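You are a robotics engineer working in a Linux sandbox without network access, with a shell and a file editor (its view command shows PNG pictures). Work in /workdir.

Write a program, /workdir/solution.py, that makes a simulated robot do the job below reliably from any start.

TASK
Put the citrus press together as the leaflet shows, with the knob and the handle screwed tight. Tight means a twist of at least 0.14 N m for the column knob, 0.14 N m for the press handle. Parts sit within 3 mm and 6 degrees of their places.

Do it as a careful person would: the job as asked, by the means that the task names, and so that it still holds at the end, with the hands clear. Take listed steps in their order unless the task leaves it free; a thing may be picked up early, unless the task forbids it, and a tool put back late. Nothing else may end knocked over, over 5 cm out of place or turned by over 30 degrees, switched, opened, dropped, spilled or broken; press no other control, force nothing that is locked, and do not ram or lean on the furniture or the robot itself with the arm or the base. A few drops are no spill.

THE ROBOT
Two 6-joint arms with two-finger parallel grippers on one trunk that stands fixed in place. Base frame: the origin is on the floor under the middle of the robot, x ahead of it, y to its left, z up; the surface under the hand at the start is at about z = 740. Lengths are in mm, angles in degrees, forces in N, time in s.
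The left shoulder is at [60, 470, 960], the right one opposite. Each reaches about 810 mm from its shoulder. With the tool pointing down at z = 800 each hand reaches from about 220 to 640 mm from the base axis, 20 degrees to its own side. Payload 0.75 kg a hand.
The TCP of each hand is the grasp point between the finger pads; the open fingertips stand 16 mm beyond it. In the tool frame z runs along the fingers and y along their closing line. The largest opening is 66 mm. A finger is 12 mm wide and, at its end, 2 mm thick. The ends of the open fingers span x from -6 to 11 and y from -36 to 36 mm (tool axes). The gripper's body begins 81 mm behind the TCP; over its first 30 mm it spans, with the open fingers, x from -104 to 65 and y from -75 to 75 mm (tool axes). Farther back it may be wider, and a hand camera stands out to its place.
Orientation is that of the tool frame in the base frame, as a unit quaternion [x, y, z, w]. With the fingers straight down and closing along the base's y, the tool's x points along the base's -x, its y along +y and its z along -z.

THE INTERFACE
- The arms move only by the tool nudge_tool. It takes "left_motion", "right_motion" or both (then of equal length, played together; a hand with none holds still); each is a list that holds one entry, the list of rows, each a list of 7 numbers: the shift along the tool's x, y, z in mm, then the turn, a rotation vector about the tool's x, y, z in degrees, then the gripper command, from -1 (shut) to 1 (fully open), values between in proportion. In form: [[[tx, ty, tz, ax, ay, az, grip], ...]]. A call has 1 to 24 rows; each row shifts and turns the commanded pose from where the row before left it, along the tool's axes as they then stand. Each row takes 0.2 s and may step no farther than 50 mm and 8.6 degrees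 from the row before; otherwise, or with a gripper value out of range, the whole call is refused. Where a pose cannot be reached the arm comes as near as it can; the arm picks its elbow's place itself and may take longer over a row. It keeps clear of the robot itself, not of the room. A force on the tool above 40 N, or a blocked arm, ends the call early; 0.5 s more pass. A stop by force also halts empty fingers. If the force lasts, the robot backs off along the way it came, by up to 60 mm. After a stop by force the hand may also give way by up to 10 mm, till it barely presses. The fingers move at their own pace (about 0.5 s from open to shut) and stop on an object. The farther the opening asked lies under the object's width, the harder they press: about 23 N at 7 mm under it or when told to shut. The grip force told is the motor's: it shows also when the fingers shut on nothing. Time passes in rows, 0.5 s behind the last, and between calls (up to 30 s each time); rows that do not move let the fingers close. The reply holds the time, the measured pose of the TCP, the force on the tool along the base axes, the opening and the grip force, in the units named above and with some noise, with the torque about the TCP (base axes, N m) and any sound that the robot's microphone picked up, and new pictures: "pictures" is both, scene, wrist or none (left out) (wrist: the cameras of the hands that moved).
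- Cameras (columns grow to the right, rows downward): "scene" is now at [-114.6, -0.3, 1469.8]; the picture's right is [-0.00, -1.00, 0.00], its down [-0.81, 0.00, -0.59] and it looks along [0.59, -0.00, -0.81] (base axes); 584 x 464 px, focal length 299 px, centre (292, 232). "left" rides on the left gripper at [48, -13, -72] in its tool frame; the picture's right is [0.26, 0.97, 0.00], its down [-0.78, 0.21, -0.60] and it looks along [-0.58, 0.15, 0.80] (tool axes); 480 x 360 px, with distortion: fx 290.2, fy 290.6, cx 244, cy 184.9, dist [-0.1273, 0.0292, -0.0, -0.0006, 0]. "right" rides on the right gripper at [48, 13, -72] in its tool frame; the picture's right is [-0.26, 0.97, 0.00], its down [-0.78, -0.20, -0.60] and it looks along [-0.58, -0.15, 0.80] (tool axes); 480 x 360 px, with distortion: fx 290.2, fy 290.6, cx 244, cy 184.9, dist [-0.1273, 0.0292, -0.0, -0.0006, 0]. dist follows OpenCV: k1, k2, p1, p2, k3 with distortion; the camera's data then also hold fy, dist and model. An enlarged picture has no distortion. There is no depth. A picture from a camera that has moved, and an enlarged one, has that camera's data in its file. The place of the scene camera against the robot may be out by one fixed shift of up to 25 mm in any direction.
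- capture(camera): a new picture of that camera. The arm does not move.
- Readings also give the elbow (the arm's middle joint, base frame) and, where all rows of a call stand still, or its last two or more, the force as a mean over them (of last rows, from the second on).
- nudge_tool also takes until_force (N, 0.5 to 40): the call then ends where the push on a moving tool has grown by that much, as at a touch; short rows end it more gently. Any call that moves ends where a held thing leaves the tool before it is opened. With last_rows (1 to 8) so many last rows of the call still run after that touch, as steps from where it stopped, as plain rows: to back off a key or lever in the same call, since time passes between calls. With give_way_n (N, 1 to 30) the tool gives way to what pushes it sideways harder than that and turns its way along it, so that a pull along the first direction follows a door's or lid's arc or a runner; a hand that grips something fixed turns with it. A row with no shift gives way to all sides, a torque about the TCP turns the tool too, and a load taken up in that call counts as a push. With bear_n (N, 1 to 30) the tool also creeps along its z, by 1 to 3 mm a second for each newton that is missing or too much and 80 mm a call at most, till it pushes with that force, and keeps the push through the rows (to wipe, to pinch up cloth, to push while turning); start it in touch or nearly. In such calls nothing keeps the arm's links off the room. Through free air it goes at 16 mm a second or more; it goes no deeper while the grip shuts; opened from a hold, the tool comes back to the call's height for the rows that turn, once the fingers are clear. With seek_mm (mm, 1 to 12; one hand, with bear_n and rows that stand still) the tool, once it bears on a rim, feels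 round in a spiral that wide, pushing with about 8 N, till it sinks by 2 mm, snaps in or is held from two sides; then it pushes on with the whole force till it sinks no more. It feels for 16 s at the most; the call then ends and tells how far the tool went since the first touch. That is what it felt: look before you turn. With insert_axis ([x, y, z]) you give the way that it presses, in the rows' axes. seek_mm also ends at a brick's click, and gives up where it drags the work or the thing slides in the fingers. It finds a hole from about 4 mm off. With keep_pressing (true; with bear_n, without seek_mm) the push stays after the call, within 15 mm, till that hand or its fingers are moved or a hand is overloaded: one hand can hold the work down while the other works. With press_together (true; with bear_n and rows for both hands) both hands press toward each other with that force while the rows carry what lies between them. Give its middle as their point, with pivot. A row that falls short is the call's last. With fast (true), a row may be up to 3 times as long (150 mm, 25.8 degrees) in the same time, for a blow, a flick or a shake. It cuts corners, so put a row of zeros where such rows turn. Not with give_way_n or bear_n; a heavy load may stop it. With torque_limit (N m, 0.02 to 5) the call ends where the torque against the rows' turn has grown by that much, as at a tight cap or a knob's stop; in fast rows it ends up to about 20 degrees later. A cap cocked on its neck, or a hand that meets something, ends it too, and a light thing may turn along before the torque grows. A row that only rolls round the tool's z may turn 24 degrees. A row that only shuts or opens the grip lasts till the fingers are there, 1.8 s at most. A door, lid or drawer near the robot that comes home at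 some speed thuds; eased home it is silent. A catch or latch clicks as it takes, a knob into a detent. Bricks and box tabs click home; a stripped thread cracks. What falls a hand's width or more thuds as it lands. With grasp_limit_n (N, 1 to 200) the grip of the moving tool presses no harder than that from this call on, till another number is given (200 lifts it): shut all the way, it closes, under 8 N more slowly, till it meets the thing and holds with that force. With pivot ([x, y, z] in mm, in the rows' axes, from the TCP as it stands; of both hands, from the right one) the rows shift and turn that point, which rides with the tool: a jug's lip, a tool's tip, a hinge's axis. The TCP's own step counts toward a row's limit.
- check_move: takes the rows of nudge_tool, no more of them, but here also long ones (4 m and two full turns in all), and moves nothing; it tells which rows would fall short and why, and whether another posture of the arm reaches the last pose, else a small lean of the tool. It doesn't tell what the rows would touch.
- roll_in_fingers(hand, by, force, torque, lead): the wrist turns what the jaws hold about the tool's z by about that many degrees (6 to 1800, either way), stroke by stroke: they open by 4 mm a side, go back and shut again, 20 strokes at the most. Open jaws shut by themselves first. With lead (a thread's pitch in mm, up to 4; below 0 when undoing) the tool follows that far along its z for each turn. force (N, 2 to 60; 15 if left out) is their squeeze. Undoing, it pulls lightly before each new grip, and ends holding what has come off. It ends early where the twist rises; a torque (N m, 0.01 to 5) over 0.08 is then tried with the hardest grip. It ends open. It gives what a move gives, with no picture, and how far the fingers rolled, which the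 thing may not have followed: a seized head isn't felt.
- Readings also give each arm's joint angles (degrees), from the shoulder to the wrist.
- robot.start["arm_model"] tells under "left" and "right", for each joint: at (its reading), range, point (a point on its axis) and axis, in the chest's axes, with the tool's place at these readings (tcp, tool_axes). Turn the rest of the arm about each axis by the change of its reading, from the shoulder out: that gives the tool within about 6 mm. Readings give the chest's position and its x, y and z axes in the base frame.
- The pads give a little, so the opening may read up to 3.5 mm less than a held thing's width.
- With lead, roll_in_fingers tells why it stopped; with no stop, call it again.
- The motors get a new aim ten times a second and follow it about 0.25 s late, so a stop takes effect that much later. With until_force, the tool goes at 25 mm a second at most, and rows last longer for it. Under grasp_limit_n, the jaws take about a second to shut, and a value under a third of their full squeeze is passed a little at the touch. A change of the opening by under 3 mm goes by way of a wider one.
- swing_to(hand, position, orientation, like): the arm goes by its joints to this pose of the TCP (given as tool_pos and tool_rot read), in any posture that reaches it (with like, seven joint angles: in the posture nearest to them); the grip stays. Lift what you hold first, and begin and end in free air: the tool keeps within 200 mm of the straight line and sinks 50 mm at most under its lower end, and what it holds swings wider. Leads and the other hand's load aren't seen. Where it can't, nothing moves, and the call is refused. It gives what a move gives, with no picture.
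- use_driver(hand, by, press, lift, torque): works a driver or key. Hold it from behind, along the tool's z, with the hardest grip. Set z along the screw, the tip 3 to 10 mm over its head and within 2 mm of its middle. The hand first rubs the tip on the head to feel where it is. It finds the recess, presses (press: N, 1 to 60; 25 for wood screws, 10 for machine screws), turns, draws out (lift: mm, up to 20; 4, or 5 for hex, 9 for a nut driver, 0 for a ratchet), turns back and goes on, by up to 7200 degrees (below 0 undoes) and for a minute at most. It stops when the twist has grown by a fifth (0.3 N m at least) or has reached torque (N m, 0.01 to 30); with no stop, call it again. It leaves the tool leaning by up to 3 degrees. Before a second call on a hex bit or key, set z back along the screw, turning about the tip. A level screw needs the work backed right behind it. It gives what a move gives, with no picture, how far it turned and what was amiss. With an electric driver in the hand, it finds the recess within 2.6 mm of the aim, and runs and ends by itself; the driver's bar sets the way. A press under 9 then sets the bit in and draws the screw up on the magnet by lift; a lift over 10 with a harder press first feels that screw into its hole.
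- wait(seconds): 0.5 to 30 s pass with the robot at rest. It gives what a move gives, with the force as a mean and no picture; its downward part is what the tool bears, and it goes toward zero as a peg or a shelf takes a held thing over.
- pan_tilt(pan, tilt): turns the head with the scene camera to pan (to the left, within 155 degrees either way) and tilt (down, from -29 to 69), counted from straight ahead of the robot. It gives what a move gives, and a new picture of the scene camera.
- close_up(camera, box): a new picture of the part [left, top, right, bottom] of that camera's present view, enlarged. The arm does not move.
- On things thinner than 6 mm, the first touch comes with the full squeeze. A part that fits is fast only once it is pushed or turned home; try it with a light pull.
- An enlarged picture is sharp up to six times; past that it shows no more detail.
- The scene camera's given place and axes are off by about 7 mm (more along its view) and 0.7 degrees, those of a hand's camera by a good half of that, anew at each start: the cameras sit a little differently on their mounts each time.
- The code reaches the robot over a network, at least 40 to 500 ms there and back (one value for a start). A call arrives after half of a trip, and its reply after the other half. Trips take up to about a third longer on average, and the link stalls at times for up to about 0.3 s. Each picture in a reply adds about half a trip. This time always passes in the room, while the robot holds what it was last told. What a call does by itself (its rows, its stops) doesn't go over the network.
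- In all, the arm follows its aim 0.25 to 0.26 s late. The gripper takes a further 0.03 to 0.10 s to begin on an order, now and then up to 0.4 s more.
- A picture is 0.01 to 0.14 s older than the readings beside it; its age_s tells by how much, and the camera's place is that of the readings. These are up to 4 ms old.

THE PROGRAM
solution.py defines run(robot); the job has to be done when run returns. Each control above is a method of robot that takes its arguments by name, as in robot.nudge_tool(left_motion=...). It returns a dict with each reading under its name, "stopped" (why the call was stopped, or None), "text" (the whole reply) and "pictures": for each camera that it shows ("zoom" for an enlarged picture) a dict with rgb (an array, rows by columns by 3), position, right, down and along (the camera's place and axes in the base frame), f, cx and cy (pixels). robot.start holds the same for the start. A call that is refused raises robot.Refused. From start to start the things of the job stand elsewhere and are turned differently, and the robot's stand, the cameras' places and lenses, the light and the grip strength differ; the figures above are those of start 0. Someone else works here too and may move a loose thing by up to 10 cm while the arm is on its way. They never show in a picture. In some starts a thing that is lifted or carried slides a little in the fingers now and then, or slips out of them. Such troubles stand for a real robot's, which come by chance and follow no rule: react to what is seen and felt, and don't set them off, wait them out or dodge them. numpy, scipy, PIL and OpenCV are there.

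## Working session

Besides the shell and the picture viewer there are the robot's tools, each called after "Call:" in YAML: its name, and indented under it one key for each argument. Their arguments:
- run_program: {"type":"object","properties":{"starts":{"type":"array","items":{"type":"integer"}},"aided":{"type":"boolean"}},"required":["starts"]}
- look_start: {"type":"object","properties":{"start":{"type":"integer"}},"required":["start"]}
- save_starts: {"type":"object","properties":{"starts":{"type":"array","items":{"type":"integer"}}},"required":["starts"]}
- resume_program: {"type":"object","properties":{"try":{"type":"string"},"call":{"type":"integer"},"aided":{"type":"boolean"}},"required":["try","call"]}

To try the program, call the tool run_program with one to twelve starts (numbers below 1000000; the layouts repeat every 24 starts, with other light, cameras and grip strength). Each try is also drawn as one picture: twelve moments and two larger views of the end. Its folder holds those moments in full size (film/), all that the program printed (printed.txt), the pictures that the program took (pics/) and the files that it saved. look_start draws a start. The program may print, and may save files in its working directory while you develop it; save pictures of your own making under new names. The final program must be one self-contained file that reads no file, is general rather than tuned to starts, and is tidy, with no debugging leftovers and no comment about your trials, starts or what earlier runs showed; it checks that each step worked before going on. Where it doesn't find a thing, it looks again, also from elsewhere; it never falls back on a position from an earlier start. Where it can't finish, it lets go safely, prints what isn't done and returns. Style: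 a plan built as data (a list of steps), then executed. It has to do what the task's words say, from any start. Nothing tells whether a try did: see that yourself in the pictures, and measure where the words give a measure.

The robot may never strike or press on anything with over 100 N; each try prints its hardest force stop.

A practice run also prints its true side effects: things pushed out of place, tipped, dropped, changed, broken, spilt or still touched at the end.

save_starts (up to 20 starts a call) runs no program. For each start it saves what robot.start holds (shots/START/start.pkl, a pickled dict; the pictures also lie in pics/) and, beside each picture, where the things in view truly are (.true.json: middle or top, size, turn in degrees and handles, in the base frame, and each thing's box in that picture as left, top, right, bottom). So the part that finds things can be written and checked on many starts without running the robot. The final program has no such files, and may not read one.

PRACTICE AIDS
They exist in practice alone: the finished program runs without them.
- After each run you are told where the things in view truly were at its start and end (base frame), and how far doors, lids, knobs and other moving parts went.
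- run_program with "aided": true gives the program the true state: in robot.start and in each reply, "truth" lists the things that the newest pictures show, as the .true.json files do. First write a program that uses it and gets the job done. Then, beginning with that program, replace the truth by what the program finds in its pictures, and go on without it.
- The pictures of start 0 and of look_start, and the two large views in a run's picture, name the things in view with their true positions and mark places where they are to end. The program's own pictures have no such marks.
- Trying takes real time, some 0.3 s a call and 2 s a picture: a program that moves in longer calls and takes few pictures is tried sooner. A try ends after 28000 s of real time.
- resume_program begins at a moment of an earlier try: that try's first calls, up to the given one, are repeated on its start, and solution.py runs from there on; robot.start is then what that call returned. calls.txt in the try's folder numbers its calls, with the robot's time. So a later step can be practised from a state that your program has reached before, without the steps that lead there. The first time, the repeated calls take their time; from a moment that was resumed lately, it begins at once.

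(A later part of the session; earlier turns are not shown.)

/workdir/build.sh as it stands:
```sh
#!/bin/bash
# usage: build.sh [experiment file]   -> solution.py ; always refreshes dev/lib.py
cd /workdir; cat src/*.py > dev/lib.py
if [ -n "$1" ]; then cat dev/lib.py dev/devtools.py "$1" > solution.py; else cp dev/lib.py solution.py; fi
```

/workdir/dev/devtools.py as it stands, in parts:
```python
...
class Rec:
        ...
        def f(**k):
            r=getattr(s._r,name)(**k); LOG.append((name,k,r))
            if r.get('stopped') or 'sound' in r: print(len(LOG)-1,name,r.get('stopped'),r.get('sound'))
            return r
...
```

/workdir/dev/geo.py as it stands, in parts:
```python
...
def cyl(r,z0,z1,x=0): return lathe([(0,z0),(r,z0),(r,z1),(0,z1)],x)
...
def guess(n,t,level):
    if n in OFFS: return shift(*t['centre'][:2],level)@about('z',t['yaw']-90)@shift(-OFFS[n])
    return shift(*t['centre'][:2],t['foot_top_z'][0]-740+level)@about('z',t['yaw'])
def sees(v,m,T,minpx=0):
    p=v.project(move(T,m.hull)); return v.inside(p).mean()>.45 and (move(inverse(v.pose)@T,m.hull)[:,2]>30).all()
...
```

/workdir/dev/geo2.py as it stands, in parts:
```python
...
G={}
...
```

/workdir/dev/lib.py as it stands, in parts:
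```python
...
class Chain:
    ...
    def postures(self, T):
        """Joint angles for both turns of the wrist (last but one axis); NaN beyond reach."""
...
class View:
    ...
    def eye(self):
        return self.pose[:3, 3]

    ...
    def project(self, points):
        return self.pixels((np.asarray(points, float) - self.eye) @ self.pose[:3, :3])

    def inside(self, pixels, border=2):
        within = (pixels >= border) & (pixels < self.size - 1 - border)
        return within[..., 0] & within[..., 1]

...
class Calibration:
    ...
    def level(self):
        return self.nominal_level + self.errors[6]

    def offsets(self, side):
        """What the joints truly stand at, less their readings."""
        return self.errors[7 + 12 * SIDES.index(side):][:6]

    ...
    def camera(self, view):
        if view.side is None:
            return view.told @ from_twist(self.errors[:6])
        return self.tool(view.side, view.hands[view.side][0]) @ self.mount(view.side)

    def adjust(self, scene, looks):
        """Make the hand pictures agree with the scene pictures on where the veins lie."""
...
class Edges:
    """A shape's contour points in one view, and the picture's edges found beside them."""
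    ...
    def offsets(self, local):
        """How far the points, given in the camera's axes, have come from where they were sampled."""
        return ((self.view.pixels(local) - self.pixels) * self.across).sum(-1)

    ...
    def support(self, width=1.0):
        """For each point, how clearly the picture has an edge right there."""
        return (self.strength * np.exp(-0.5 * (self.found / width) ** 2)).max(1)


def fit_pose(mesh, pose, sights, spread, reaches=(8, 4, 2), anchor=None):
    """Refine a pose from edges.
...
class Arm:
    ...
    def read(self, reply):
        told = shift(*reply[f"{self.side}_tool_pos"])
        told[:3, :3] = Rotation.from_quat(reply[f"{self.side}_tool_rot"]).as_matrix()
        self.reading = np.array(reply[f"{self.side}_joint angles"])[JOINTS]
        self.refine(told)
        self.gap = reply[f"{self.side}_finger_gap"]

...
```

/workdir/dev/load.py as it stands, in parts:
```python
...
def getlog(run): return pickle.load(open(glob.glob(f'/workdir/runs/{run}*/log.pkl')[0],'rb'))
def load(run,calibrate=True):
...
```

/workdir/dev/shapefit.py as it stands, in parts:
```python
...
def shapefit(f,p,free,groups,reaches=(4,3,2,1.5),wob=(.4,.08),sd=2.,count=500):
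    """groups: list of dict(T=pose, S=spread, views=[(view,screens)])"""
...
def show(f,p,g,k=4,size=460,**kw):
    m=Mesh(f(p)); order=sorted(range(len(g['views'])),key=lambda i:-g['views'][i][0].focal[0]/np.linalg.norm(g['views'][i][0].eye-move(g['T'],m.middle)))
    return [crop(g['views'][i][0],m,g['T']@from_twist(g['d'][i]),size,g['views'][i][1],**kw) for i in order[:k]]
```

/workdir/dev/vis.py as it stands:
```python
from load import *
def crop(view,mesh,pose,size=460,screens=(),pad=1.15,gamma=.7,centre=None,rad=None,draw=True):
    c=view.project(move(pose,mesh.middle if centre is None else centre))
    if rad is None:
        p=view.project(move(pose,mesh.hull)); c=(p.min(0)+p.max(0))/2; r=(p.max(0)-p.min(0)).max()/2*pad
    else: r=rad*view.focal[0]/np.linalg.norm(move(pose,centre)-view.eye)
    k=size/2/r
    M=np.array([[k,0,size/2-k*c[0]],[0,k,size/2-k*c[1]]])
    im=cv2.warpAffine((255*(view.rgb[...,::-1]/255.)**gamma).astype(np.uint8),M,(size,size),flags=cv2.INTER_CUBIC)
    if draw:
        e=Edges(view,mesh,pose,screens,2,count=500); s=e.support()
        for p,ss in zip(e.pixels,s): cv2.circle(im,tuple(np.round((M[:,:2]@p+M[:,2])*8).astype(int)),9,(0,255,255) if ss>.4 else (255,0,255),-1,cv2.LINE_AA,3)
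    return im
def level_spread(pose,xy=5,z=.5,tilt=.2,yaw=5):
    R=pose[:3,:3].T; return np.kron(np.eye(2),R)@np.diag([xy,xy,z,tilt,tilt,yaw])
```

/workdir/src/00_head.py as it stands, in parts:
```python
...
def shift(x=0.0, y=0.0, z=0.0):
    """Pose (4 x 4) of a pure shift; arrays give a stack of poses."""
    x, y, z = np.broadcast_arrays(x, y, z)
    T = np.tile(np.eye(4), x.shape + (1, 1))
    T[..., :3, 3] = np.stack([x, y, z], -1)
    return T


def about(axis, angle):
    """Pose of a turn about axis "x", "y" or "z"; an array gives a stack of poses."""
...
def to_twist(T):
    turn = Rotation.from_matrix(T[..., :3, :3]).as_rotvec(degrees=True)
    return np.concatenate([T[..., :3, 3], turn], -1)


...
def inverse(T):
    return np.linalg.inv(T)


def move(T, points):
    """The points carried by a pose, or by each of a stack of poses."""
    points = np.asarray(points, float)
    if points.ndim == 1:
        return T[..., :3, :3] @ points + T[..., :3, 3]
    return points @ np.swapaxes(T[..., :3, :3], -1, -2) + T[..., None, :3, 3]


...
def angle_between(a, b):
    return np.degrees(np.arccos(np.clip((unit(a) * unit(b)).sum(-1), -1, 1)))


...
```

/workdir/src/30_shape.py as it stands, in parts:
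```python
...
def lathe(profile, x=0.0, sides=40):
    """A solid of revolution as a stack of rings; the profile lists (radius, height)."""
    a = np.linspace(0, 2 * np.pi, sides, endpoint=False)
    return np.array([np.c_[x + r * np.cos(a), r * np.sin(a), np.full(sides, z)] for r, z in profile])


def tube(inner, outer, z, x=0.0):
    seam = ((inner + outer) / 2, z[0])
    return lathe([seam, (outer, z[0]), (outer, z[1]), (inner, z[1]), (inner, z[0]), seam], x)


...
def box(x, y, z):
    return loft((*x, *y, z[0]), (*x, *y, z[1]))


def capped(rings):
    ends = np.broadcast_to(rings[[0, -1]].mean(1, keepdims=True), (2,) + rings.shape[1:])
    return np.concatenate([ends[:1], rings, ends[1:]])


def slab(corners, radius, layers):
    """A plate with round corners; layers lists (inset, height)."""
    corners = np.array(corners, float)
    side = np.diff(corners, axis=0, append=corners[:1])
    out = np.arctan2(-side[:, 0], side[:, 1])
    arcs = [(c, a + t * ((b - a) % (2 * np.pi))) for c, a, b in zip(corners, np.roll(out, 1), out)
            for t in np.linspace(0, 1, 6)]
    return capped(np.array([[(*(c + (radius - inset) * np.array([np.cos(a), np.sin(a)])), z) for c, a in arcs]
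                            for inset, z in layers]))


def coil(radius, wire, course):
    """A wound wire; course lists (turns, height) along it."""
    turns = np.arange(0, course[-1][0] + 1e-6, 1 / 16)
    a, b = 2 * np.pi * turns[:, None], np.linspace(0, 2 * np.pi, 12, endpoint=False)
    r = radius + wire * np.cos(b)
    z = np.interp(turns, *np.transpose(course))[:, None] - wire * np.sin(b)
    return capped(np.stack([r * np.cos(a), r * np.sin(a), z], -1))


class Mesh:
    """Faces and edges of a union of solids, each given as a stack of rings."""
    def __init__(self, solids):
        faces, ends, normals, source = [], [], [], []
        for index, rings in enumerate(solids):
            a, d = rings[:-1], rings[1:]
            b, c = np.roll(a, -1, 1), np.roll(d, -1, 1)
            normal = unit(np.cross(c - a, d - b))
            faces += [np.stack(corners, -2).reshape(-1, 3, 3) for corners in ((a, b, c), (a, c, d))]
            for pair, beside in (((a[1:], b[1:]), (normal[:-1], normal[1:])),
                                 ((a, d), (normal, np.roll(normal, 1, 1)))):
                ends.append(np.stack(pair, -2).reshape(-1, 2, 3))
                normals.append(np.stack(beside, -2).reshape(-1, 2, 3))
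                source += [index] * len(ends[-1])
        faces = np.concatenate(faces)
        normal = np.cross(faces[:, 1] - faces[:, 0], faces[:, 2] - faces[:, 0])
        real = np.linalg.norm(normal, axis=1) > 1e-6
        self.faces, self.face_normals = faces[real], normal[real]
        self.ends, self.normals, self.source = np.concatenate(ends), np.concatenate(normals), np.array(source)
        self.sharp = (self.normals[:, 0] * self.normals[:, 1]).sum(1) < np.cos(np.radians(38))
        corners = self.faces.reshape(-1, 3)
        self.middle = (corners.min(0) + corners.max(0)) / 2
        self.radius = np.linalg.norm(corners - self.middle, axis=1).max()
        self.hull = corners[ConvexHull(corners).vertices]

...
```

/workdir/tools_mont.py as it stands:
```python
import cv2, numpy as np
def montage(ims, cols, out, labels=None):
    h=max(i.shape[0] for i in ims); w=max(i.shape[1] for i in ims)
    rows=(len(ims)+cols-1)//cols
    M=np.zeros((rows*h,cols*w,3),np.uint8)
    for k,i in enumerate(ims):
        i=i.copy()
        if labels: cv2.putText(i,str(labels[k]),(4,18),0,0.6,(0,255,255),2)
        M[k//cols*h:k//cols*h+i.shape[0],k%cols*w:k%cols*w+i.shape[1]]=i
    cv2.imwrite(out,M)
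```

View /workdir/tmp/a.png

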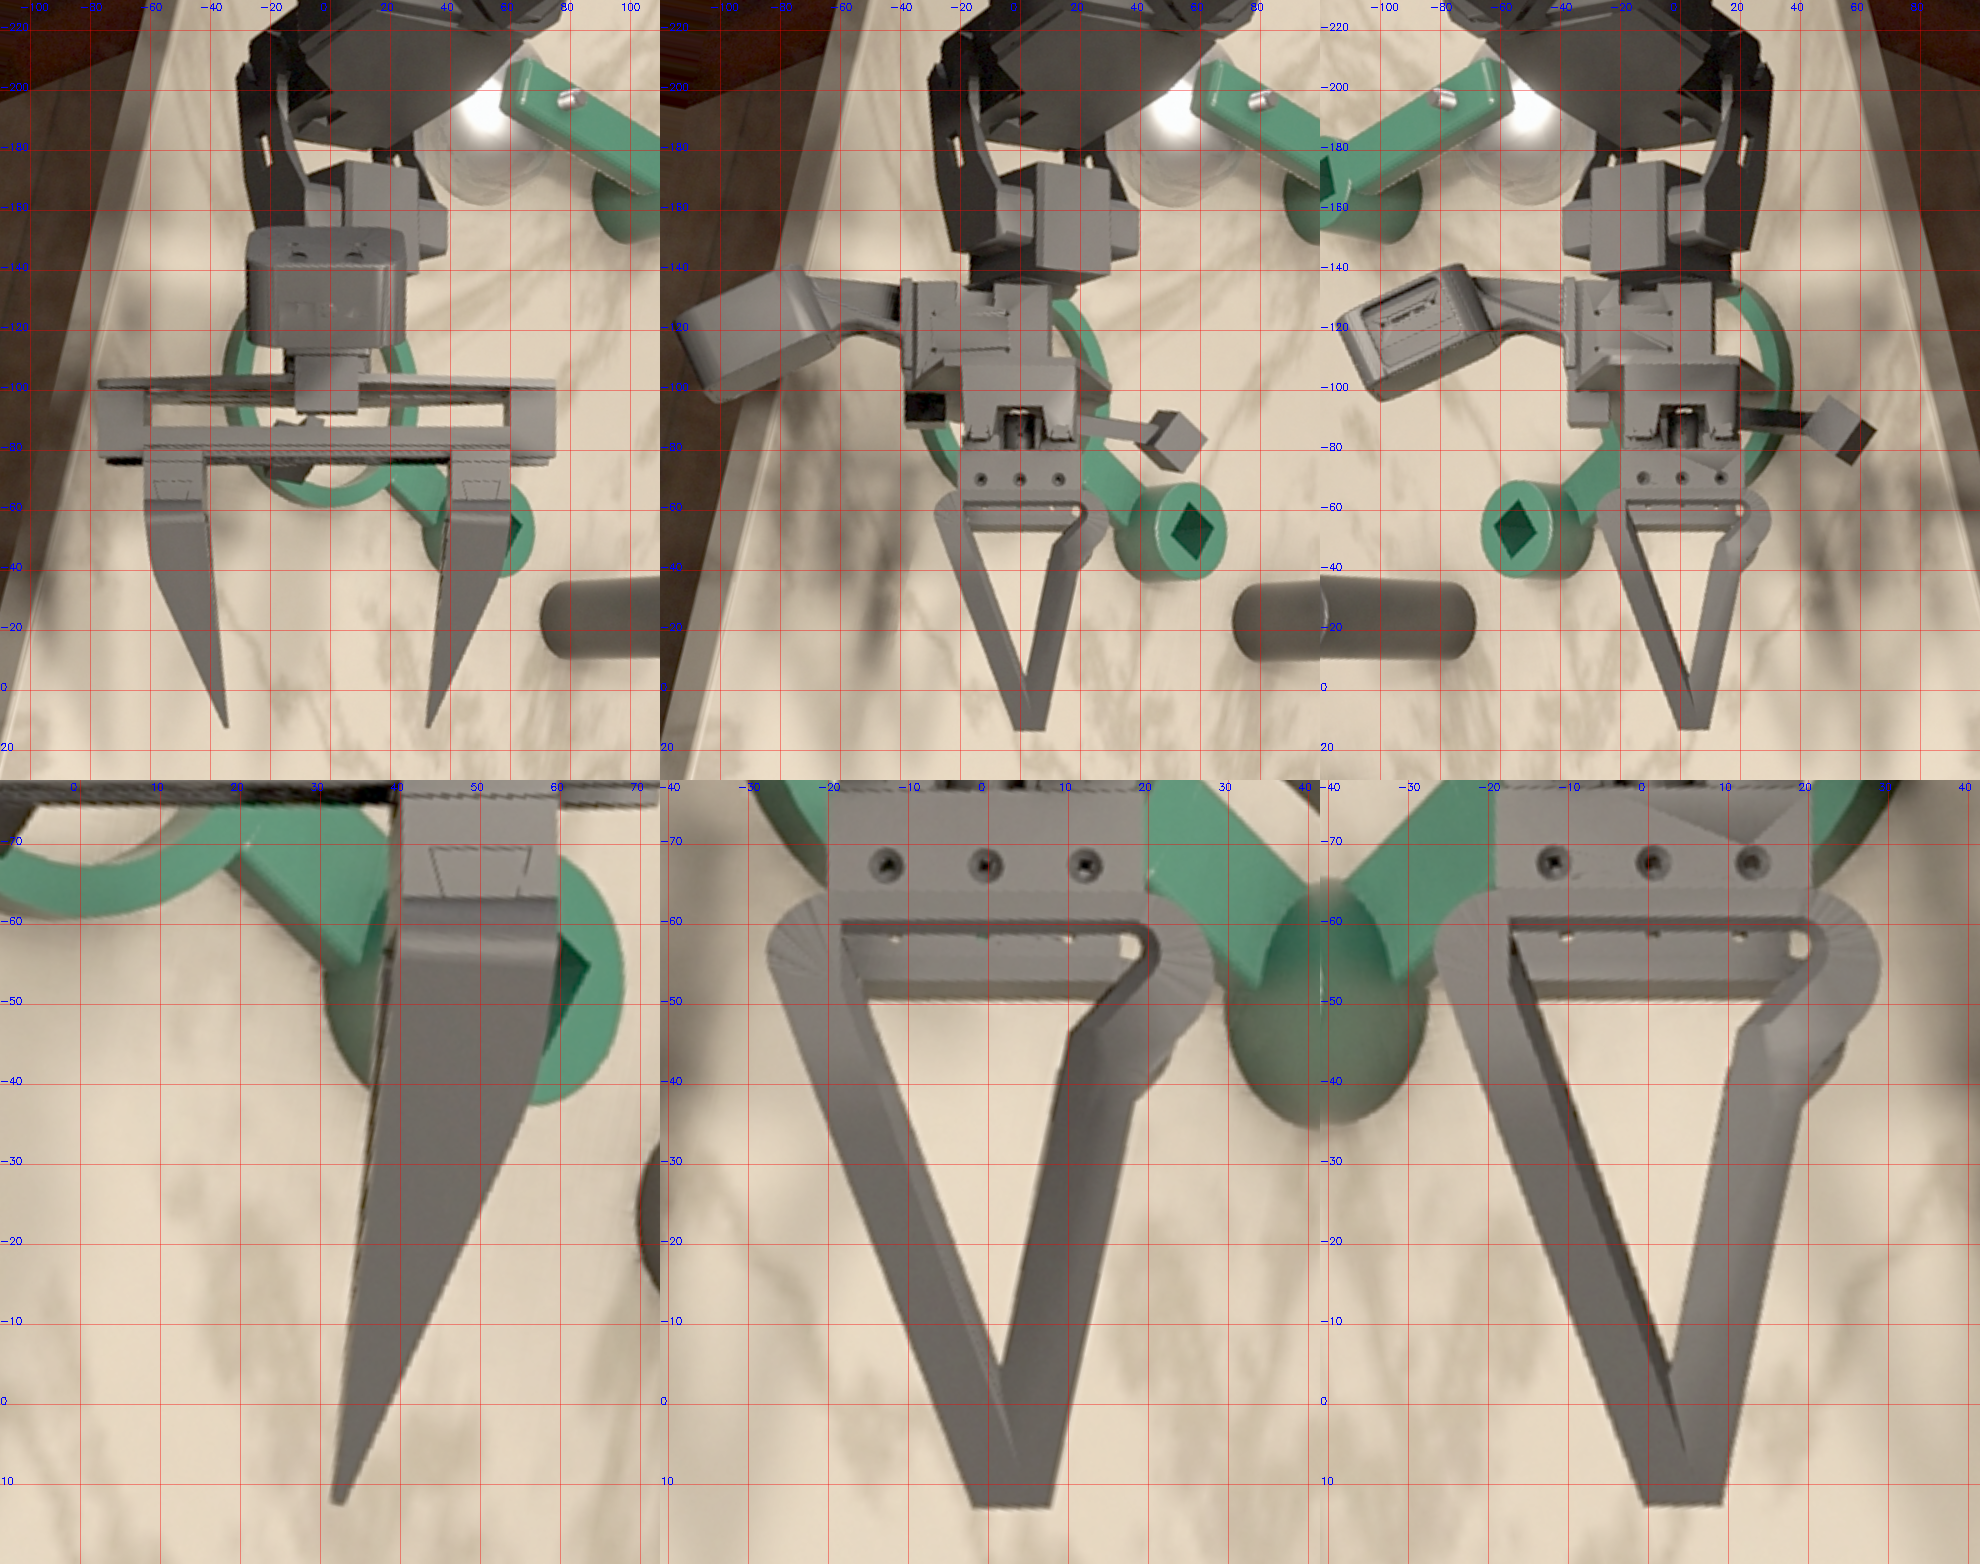

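View /workdir/tmp/b.png

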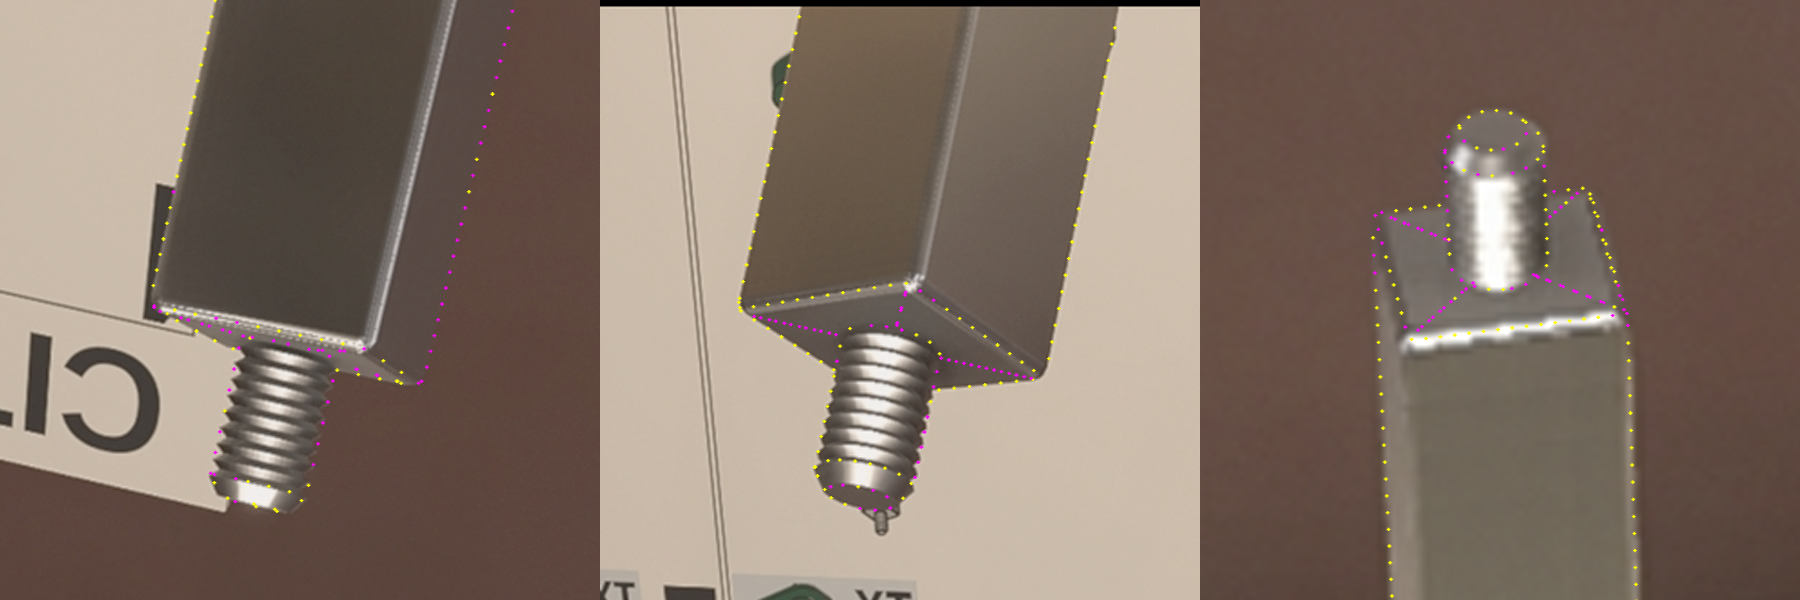

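```bash
cd /workdir && python - <<'E'
s=open('src/30_shape.py').read()
a=s.index('def slab('); b=s.index('def coil(')
s=s[:a]+'''def slab(corners, z):
    """A plate whose corners (x, y, radius) are rounded."""
    corners = np.array(corners, float)
    side = np.diff(corners[:, :2], axis=0, append=corners[:1, :2])
    out = np.arctan2(-side[:, 0], side[:, 1])
    outline = []
    for (x, y, radius), a, b in zip(corners, np.roll(out, 1), out):
        half = (b - a) % (2 * np.pi) / 2
        centre = np.array([x, y]) - radius / np.cos(half) * np.array([np.cos(a + half), np.sin(a + half)])
        outline += [centre + radius * np.array([np.cos(t), np.sin(t)]) for t in np.linspace(a, a + 2 * half, 7)]
    return capped(np.array([[(x, y, height) for x, y in outline] for height in z]))


'''+s[b:]
s=s.replace("        self.ends, self.normals, self.source = np.concatenate(ends), np.concatenate(normals), np.array(source)\n","""        ends, normals = np.concatenate(ends), np.concatenate(normals)
        real = normals.any(-1).all(-1)
        self.ends, self.normals, self.source = ends[real], normals[real], np.array(source)[real]
""")
open('src/30_shape.py','w').write(s)
E
./build.sh; cd dev; cat > geo3.py <<'E'
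from shapefit import *
from geo2 import guess,sees,cyl,hole,G
G['press base']=(dict(back=35,front=156,wb=50,wf=72,rb=25,rf=32,z0=1,z1=15,col=9,top=256,so=31,si=27.5,sh=17.5),lambda p:[
  slab([(-p['back'],-p['wb'],p['rb']),(p['front'],-p['wf'],p['rf']),(p['front'],p['wf'],p['rf']),(-p['back'],p['wb'],p['rb'])],(p['z0'],p['z1'])),
  box((-p['col'],p['col']),(-p['col'],p['col']),(p['z1'],p['top'])), cyl(3.8,p['top'],268),
  tube(p['si'],p['so'],(p['z1'],p['sh']),95)])
G['juice funnel']=(dict(s=5,sz=12,r1=35,z1=25,r2=38,z2=37,r=46.5,z3=38,h=52,t=1,ri=38,zi=39,r4=34,z4=27),lambda p:[lathe([(0,0),(p['s'],0),(p['s'],p['sz']),(p['r1'],p['z1']),(p['r2'],p['z2']),(p['r'],p['z3']),(p['r'],p['h']),(p['r']-p['t'],p['h']),(p['r']-p['t'],p['zi']),(p['ri'],p['zi']),(p['r4'],p['z4']),(4,p['sz']+1),(0,p['sz']+1)])])
if __name__=='__main__':
    ims=[]
    data=[load(r) for r in ['007','004','005_start25','005_start27','005_start40','005_start47']]
    data[0]=(data[0][0],data[0][1][:3]+data[0][1][15:17],data[0][2][:16],data[0][3])
    n='press base'; p,f=G[n]; m=Mesh(f(p)); groups=[]
    for cal,scene,looks,truth in data:
        T=guess(n,truth[n],cal.level); vs=[v for v in scene+looks if v.inside(v.project(move(T,[80,0,10])))]
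        S=level_spread(T,z=.3,tilt=.05); T2,_=fit_pose(m,T,[(v,np.eye(4),[]) for v in vs],S,(12,8,5,3))
        groups.append(dict(T=T2,A=T,S=S,views=[(v,[]) for v in vs]))
    p=shapefit(f,p,list(p),groups,reaches=(6,4,3,2,1.5)); print([to_twist(inverse(g['A'])@g['T']) for g in groups])
    ims+=show(f,p,groups[0],4,centre=np.array([60,0,10.]),rad=110)
    for r in ['004','005_start25','005_start26','005_start27','005_start28','005_start34','005_start35','005_start38']:
        cal,scene,looks,truth=load(r); t=truth['juice funnel']; print(r,t)
        c=np.array(t['centre']); v=max([v for v in scene if v.inside(v.project(c),60)],key=lambda v:v.focal[0]); ims.append(crop(v,m,shift(*c),centre=np.zeros(3),rad=58,draw=False))
    montage(ims,4,'/workdir/tmp/a.png')
E
python geo3.py
```

```text
  back=36.37(0.09) front=156.44(0.05) wb=49.42(0.07) wf=74.36(0.07) rb=24.31(0.32) rf=39.19(0.14) z0=-1.26(0.14) z1=14.80(0.13) col=8.73(0.02) top=255.04(0.22) so=31.48(0.03) si=28.82(0.03) sh=14.23(0.14)
[array([-0.59, -3.27, -0.52,  0.03,  0.11,  0.16]), array([-0.12, -1.88, -0.33,  0.06,  0.  ,  0.28]), array([ 2.11,  2.65, -0.  ,  0.02,  0.05, -0.69]), array([ 7.25, -2.69,  0.1 ,  0.03, -0.05,  0.55]), array([ 3.92,  4.44,  0.38, -0.02,  0.08, -0.39]), array([ 4.22, -4.03,  0.11,  0.01,  0.06,  0.42])]
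004 {'name': 'juice funnel', 'centre': [410.0, -329.0, 764.0], 'size': [93.0, 93.0, 52.0], 'yaw': -159.0, 'tilt': 37, 'foot_top_z': [715.0, 812.0]}
005_start25 {'name': 'juice funnel', 'centre': [339.0, -311.0, 770.0], 'size': [93.0, 93.0, 52.0], 'yaw': 85.0, 'tilt': 0, 'foot_top_z': [744.0, 796.0]}
005_start26 {'name': 'juice funnel', 'centre': [341.0, -409.0, 766.0], 'size': [93.0, 93.0, 52.0], 'yaw': -150.0, 'tilt': 0, 'foot_top_z': [740.0, 792.0]}
005_start27 {'name': 'juice funnel', 'centre': [332.0, -280.0, 764.0], 'size': [93.0, 93.0, 52.0], 'yaw': -172.0, 'tilt': 37, 'foot_top_z': [715.0, 812.0]}
005_start28 {'name': 'juice funnel', 'centre': [390.0, -212.0, 770.0], 'size': [93.0, 93.0, 52.0], 'yaw': 85.0, 'tilt': 0, 'foot_top_z': [744.0, 796.0]}
005_start34 {'name': 'juice funnel', 'centre': [311.0, -121.0, 770.0], 'size': [93.0, 93.0, 52.0], 'yaw': 81.0, 'tilt': 0, 'foot_top_z': [744.0, 796.0]}
005_start35 {'name': 'juice funnel', 'centre': [375.0, -278.0, 766.0], 'size': [93.0, 93.0, 52.0], 'yaw': -13.0, 'tilt': 0, 'foot_top_z': [740.0, 792.0]}
005_start38 {'name': 'juice funnel', 'centre': [323.0, -230.0, 766.0], 'size': [93.0, 93.0, 52.0], 'yaw': -99.0, 'tilt': 0, 'foot_top_z': [740.0, 792.0]}
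```

View /workdir/tmp/a.png

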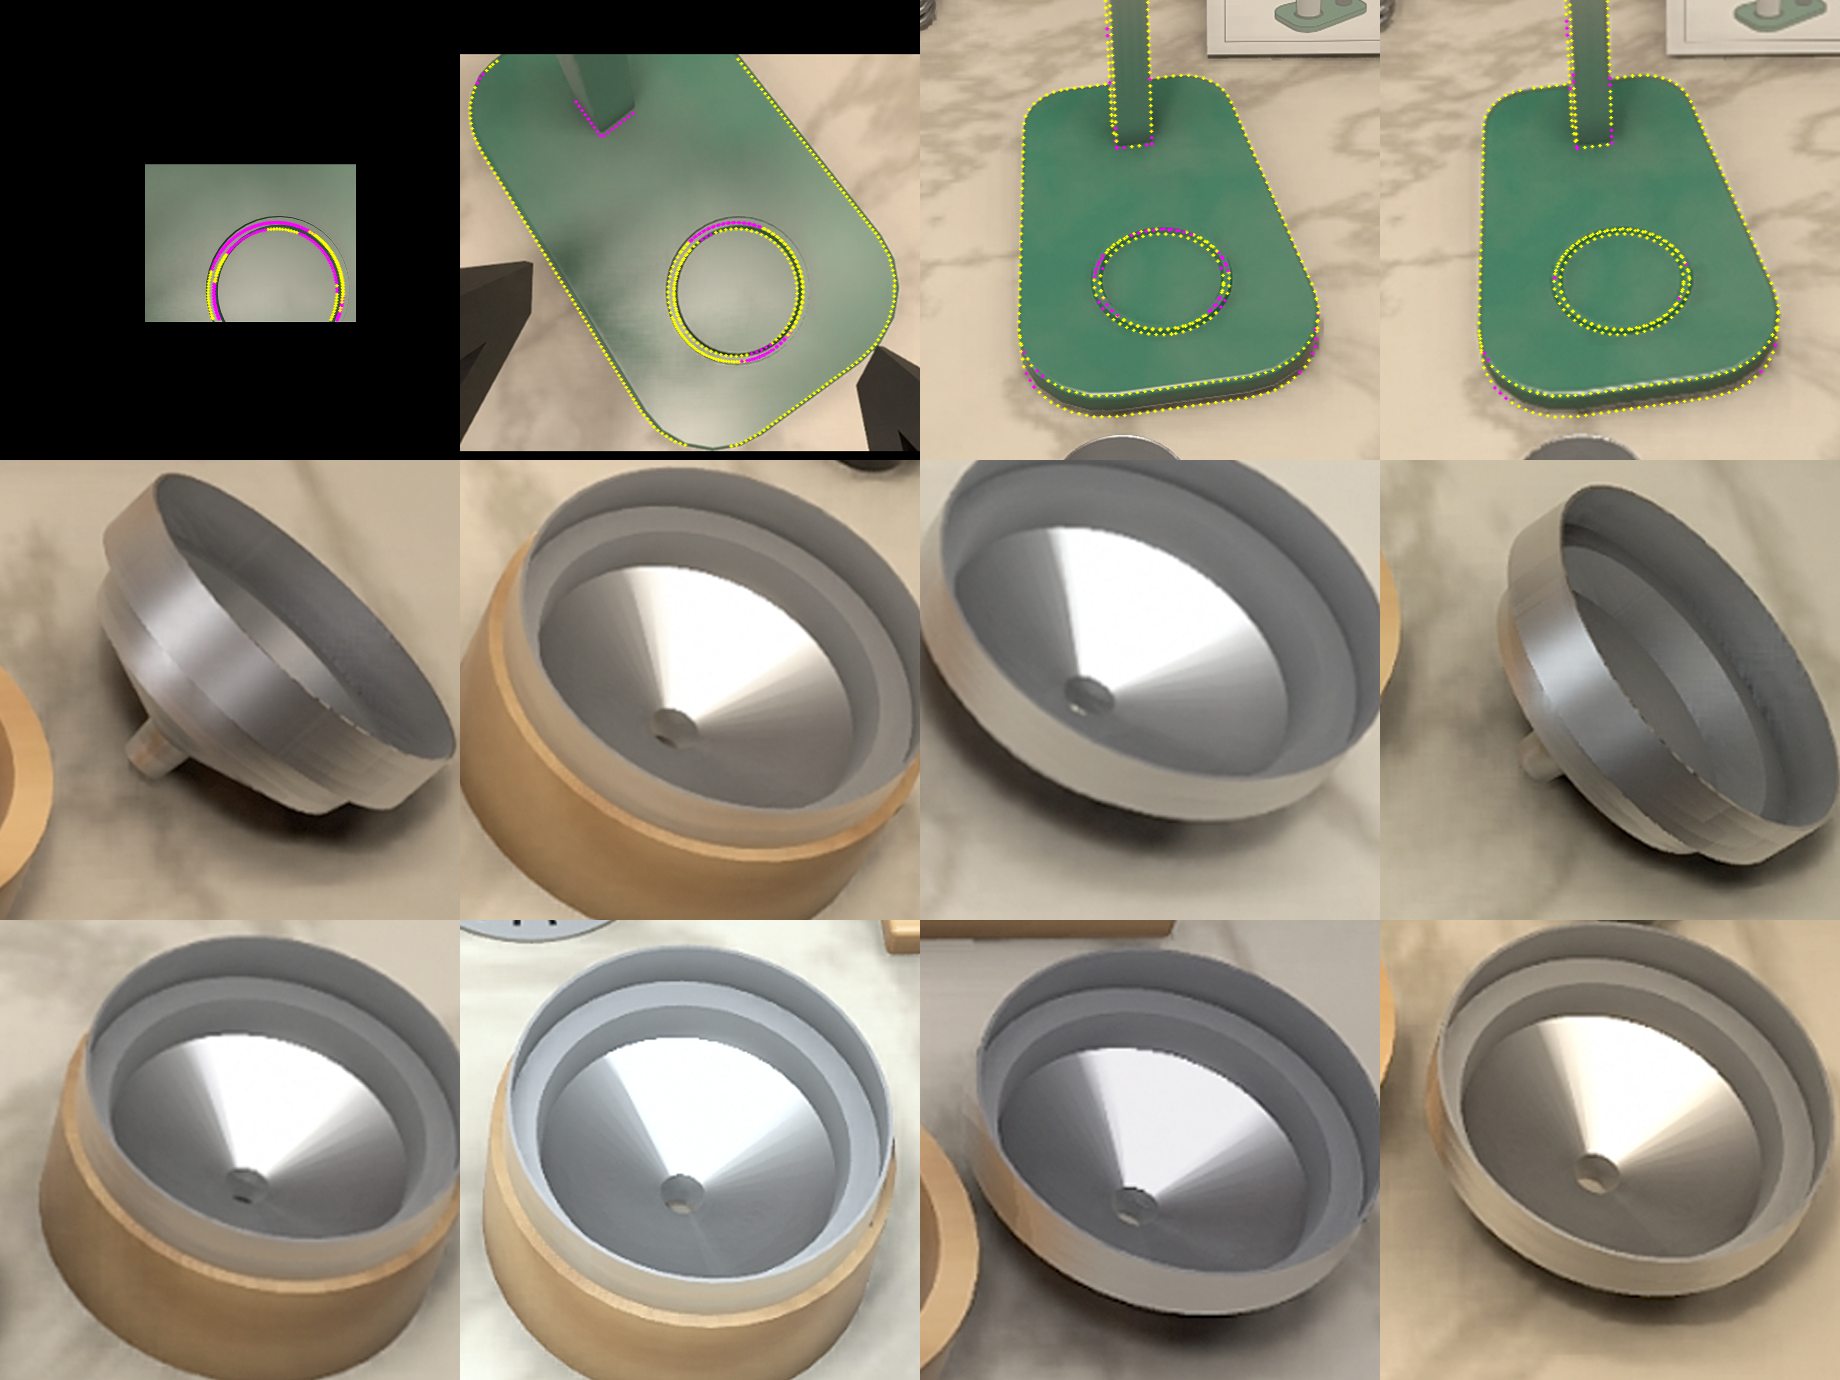

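```bash
cd /workdir/dev; cat > t5.py <<'E'
from geo3 import *
for r in ['007','004','005_start25','005_start26','005_start27','005_start28','005_start34','005_start35','005_start38','005_start40','005_start42','005_start47']:
    cal,scene,looks,truth=load(r); out=[]; scene=scene[:3]; looks=looks[:12]
    for n in ['spacer sleeve','ring bracket','strainer cone','drying ring']:
        if n not in truth: continue
        p,f=G[n]; m=Mesh(f(p)); T=guess(n,truth[n],cal.level); vs=[v for v in scene if sees(v,m,T)]
        T2,_=fit_pose(m,T,[(v,np.eye(4),[]) for v in vs],level_spread(T,z=.05,tilt=.05),(14,8,5,3)); out.append((T2[:2,3]-T[:2,3]).round(1))
    print(r,cal.level.round(1),*out,getlog(r)[0][2]['chest position'],cal.offsets('left')[:3],cal.offsets('right')[:3])
E
python t5.py
cat > t6.py <<'E'
from geo3 import *
n='juice funnel'; p,f=G[n]; p.update(s=5.5,sz=10,r1=38.5,z1=26,r2=38.5,z2=36,z3=36,ri=37.5,zi=37,r4=37.5,z4=27)
m=Mesh(f(p)); groups=[]
for r in ['004','005_start25','005_start26','005_start27','005_start28','005_start34','005_start35','005_start38']:
    cal,scene,looks,truth=load(r); t=truth[n]; c=np.array(t['centre'])
    ring=(Mesh(G['drying ring'][1](G['drying ring'][0])),guess('drying ring',truth['drying ring'],cal.level))
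    vs=[v for v in scene+looks if v.inside(v.project(c),40) and (move(inverse(v.pose),c)[2]>0)]; best=None
    for az in (range(0,360,30) if t['tilt'] else [0]):
        T=shift(*c)@shift(z=cal.level-740)@about('z',az)@about('y',t['tilt'])@shift(z=-26)
        S=level_spread(T,z=.4,tilt=3 if t['tilt'] else .2,yaw=20)
        T2,_=fit_pose(m,T,[(v,np.eye(4),[ring]) for v in vs[:3]],S,(14,8,5,3)); s=np.mean([Edges(v,m,T2,[ring],2).support().mean() for v in vs[:3]])
        if best is None or s>best[0]: best=(s,T2,S)
    print(r,best[0]); groups.append(dict(T=best[1],S=best[2],views=[(v,[ring]) for v in vs]))
p=shapefit(f,p,list(p),groups,reaches=(6,4,3,2,1.5))
for g in groups: print(g['T'][:3,3],angle_between(g['T'][:3,2],np.array([0,0,1.])))
montage(show(f,p,groups[0],4)+[show(f,p,g,1)[0] for g in groups[1:5]],4,'/workdir/tmp/a.png')
E
python t6.py
```

```text
007 738.4 [0.1 2.4] [-0.1  2.9] [-0.4  3.4] [0.1 3.6] [0.2, -0.1, 960.0] [-0.29 -0.21  0.63] [-0.81 -0.04  0.29]
004 739.6 [0.4 1.3] [0.2 1.7] [0.3 1.9] [1.1 1.6] [0.2, -0.1, 960.0] [-0.18 -0.29  0.62] [-1.03 -0.27  0.35]
005_start25 742.9 [-1.6 -4.4] [ 1.9 -5.1] [-2.8 -1.3] [-3.   1.2] [-0.1, -0.1, 960.2] [ 0.97 -0.15 -0.17] [-0.79 -0.21 -0.16]
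005_start26 742.2 [3.2 2.7] [1.6 3.7] [3.1 5.3] [5.1 4.9] [-0.2, -0.0, 960.1] [-0.13  0.04 -0.3 ] [-0.99 -0.18 -0.42]
005_start27 740.0 [-7.1  0.6] [-8.6  0.3] [-5.1  0.9] [-5.   0.3] [-0.2, -0.1, 960.2] [-0.2   0.09 -0.02] [ 1.05  0.21 -0.22]
005_start28 739.9 [ 3.7 -4.8] [ 7.4 -7.8] [ 2.1 -8.5] [-0.1 -6.9] [-0.0, -0.2, 960.1] [ 1.72  0.11 -0.3 ] [-0.18  0.17 -0.24]
005_start34 740.7 [-4.6  1. ] [-5.4  1.1] [-2.7  1.5] [-3.9  1. ] [-0.1, -0.0, 960.1] [ 0.03 -0.09 -0.  ] [ 0.62  0.25 -0.49]
005_start35 739.0 [-6.   1.9] [-6.7  3.1] [-5.5  2. ] [-5.4  1.2] [-0.0, -0.3, 959.8] [ 0.14 -0.22  0.45] [ 0.37 -0.17  0.46]
005_start38 741.6 [-3.5 -3.1] [-2.2 -1.7] [-0.7 -0.3] [ 0.7 -0.6] [-0.1, 0.1, 960.0] [-0.94 -0.19  0.04] [ 0.33 -0.28  0.2 ]
005_start40 739.6 [-3.7 -3.7] [-3.1 -2.6] [-3.4 -4.5] [-4.4 -4.7] [0.1, 0.0, 960.1] [ 0.02 -0.35  0.41] [ 0.58 -0.12  0.46]
005_start42 740.6 [-8.   1.9] [-8.   1.5] [-7.3  2. ] [-7.8  2.6] [0.3, 0.1, 960.1] [ 0.39 -0.05  0.06] [-0.87 -0.13  0.06]
005_start47 741.5 [-5.8  3.3] [-4.5  4.4] [-2.9  3.9] [-1.6  3.9] [0.1, 0.0, 959.8] [-0.18 -0.37  0.48] [ 0.34 -0.39  0.49]
004 0.6469104233928238
005_start25 0.4473539194461125
005_start26 0.5278192223200187
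005_start27 0.5130256275112574
005_start28 0.6562042647858783
005_start34 0.712971335601396
005_start35 0.6458109552155312
005_start38 0.608942509624402
  s=5.91(0.13) sz=9.58(0.19) r1=36.91(0.14) z1=23.87(0.16) r2=39.69(0.49) z2=33.38(0.70) r=45.79(0.02) z3=35.82(0.13) h=51.84(0.12) t=0.08(0.03) ri=38.10(0.02) zi=36.15(0.12) r4=36.53(0.03) z4=23.86(0.13)
[ 405.12 -312.92  742.97] 36.16546287236079
[ 336.5  -310.56  745.46] 0.4926126406545
[ 347.55 -402.55  741.71] 0.16355778096310342
[ 324.97 -265.44  743.46] 36.20962757059681
[ 390.07 -219.19  744.05] 0.315196092773569
[ 307.44 -120.28  744.88] 0.7203962102524579
[ 370.4  -277.29  738.63] 0.1873371596930726
[ 324.95 -229.97  740.5 ] 0.12071652768766396
```

View /workdir/tmp/a.png

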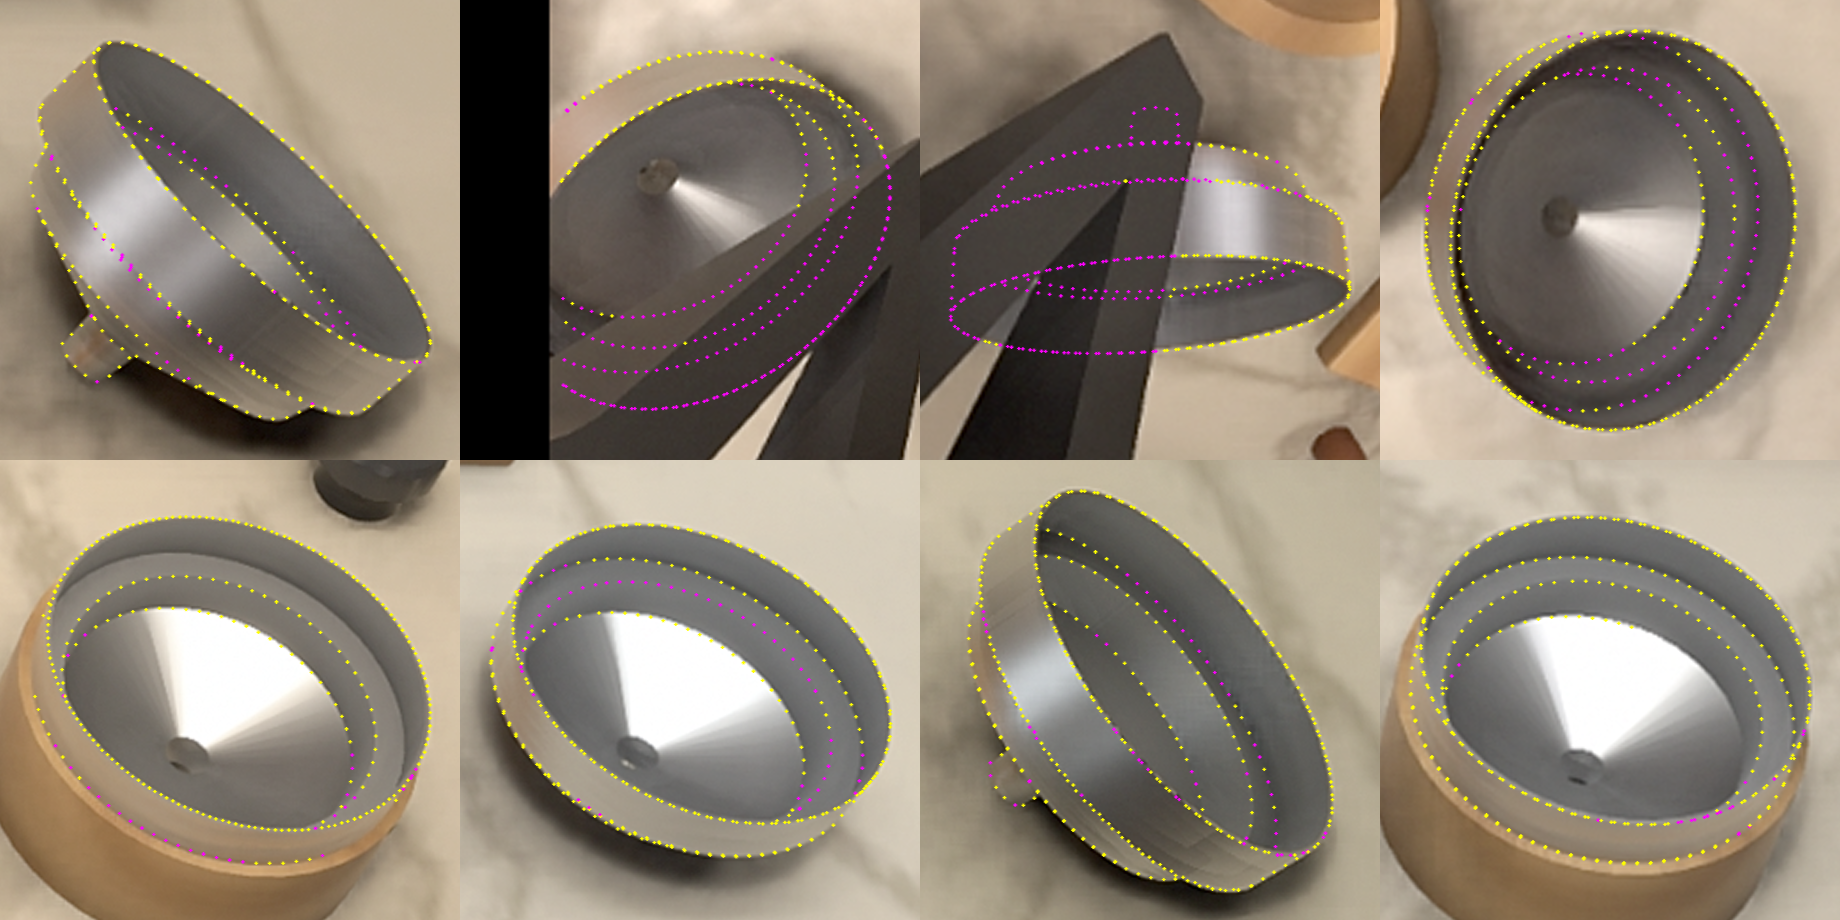

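```bash
cd /workdir/dev; cat > t7.py <<'E'
from load import *
import lib
keep={}
old=lib.robust_step
def spy(res,x,spread,scale):
    keep['res']=res; return old(res,x,spread,scale)
lib.robust_step=spy
def tool(p,yaw,tilt=0,roll=0): return shift(*p)@about('z',yaw)@about('y',180-tilt)@about('z',roll)
for run in ['005_start25','005_start28','005_start42','007']:
    cal,scene,looks,truth=load(run,False); cal.adjust(scene[:3],looks[:12]); x=cal.errors.copy(); res=keep['res']
    r=res(x); J=np.array([res(x+d)-r for d in .01*np.eye(31)])/.01; W=J/(1+(r/.25)**2); print(run,len(r),'rms',np.median(np.abs(r))*1.48)
    C=np.linalg.inv(W@J.T/.25**2+np.diag(1/cal.SPREAD**2)); cal.errors=x; print(' x ',x); print(' sd',np.sqrt(np.diag(C)))
    v=scene[1]; cam0=cal.camera(v)
    def outs(e):
        cal.errors=e; o=[]; P=cal.camera(v)@inverse(cam0)
        o.append(move(P,[450,0,740]))
        for p,yaw,tilt in [((560,20,1000),-40,60),((560,20,800),-40,60),((450,300,760),-20,0),((650,150,780),-30,60)]:
            q=cal.chains['left'].postures(tool(p,yaw,tilt))[0]-x[7:13]; o.append(cal.tool('left',q)[:3,3]-move(P,p))
        return np.concatenate(o)
    o=outs(x); D=np.array([outs(x+d)-o for d in .01*np.eye(31)])/.01; print(' map/rel sd',np.sqrt(np.diag(D.T@C@D)).reshape(-1,3).tolist().__repr__()[:0],*np.sqrt(np.diag(D.T@C@D)).reshape(-1,3))
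E
python t7.py
```

```text
005_start25 3358 rms 0.2017728764887077
 x  [-9.72 -6.09 26.52 -0.03  0.26  0.46  2.44  0.9  -0.18 -0.13 -0.67 -1.18 -3.35 -4.75  2.69  4.25 -0.09  0.07  0.24 -0.82 -0.19 -0.15  2.01  1.93 -1.04 -0.26 -2.79 -5.41
 -0.31  0.14  0.07]
 sd [0.18 0.19 0.19 0.01 0.01 0.01 0.09 0.01 0.01 0.01 0.   0.01 0.39 0.32 0.07 0.09 0.01 0.24 0.32 0.01 0.02 0.02 0.01 0.01 0.39 0.39 0.09 0.11 0.01 0.24 0.31]
 map/rel sd  [0.11 0.08 0.17] [0.17 0.09 0.17] [0.16 0.07 0.16] [0.13 0.07 0.16] [0.15 0.08 0.16]
005_start28 3562 rms 0.19090024069525297
 x  [-11.11  14.29  -4.69  -0.77   1.09   0.98  -1.69   1.64   0.18  -0.28  -2.46  -2.32  -4.87  -3.09   1.37  -3.83   0.61  -0.64  -0.28  -0.35   0.27  -0.2   -2.72   1.36
  -2.8    1.36  -3.1    2.59  -0.16   0.12  -0.01]
 sd [0.18 0.18 0.2  0.01 0.01 0.01 0.09 0.01 0.02 0.01 0.01 0.01 0.39 0.35 0.07 0.09 0.01 0.23 0.32 0.01 0.02 0.01 0.01 0.01 0.39 0.36 0.07 0.09 0.01 0.24 0.31]
 map/rel sd  [0.1  0.07 0.19] [0.19 0.11 0.17] [0.19 0.09 0.16] [0.14 0.07 0.17] [0.16 0.1  0.17]
005_start42 3126 rms 0.17879898062221283
 x  [  0.11  19.03 -20.52   0.62   0.38  -0.61  -0.52   0.3    0.03   0.07  -1.71   2.28   0.68  -0.2    0.8   -2.75   0.07   0.17   0.11  -0.91  -0.1    0.13   2.69   1.85
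  -0.38   2.85  -5.04   1.23  -0.26   0.13   0.04]
 sd [0.21 0.16 0.19 0.01 0.01 0.01 0.1  0.01 0.01 0.01 0.01 0.01 0.39 0.35 0.06 0.07 0.01 0.23 0.32 0.01 0.03 0.02 0.01 0.01 0.39 0.38 0.1  0.12 0.02 0.24 0.32]
 map/rel sd  [0.12 0.09 0.16] [0.18 0.1  0.16] [0.17 0.09 0.15] [0.14 0.08 0.16] [0.15 0.09 0.16]
007 3532 rms 0.203092453665711
 x  [-3.03 14.51 -2.57  0.85  0.1   0.52 -1.64 -0.29 -0.21  0.63 -0.03 -0.78 -3.32  2.02 -2.53  3.79 -0.04 -0.04  0.05 -0.81 -0.04  0.29  3.11 -0.82 -1.26 -0.08 -3.4   4.49
 -0.36 -0.37 -0.31]
 sd [0.17 0.16 0.17 0.01 0.01 0.01 0.08 0.01 0.02 0.01 0.   0.01 0.39 0.35 0.07 0.08 0.01 0.23 0.32 0.01 0.02 0.01 0.   0.01 0.39 0.35 0.07 0.08 0.01 0.24 0.31]
 map/rel sd  [0.1  0.08 0.15] [0.16 0.09 0.15] [0.15 0.06 0.13] [0.12 0.06 0.14] [0.14 0.07 0.14]
```

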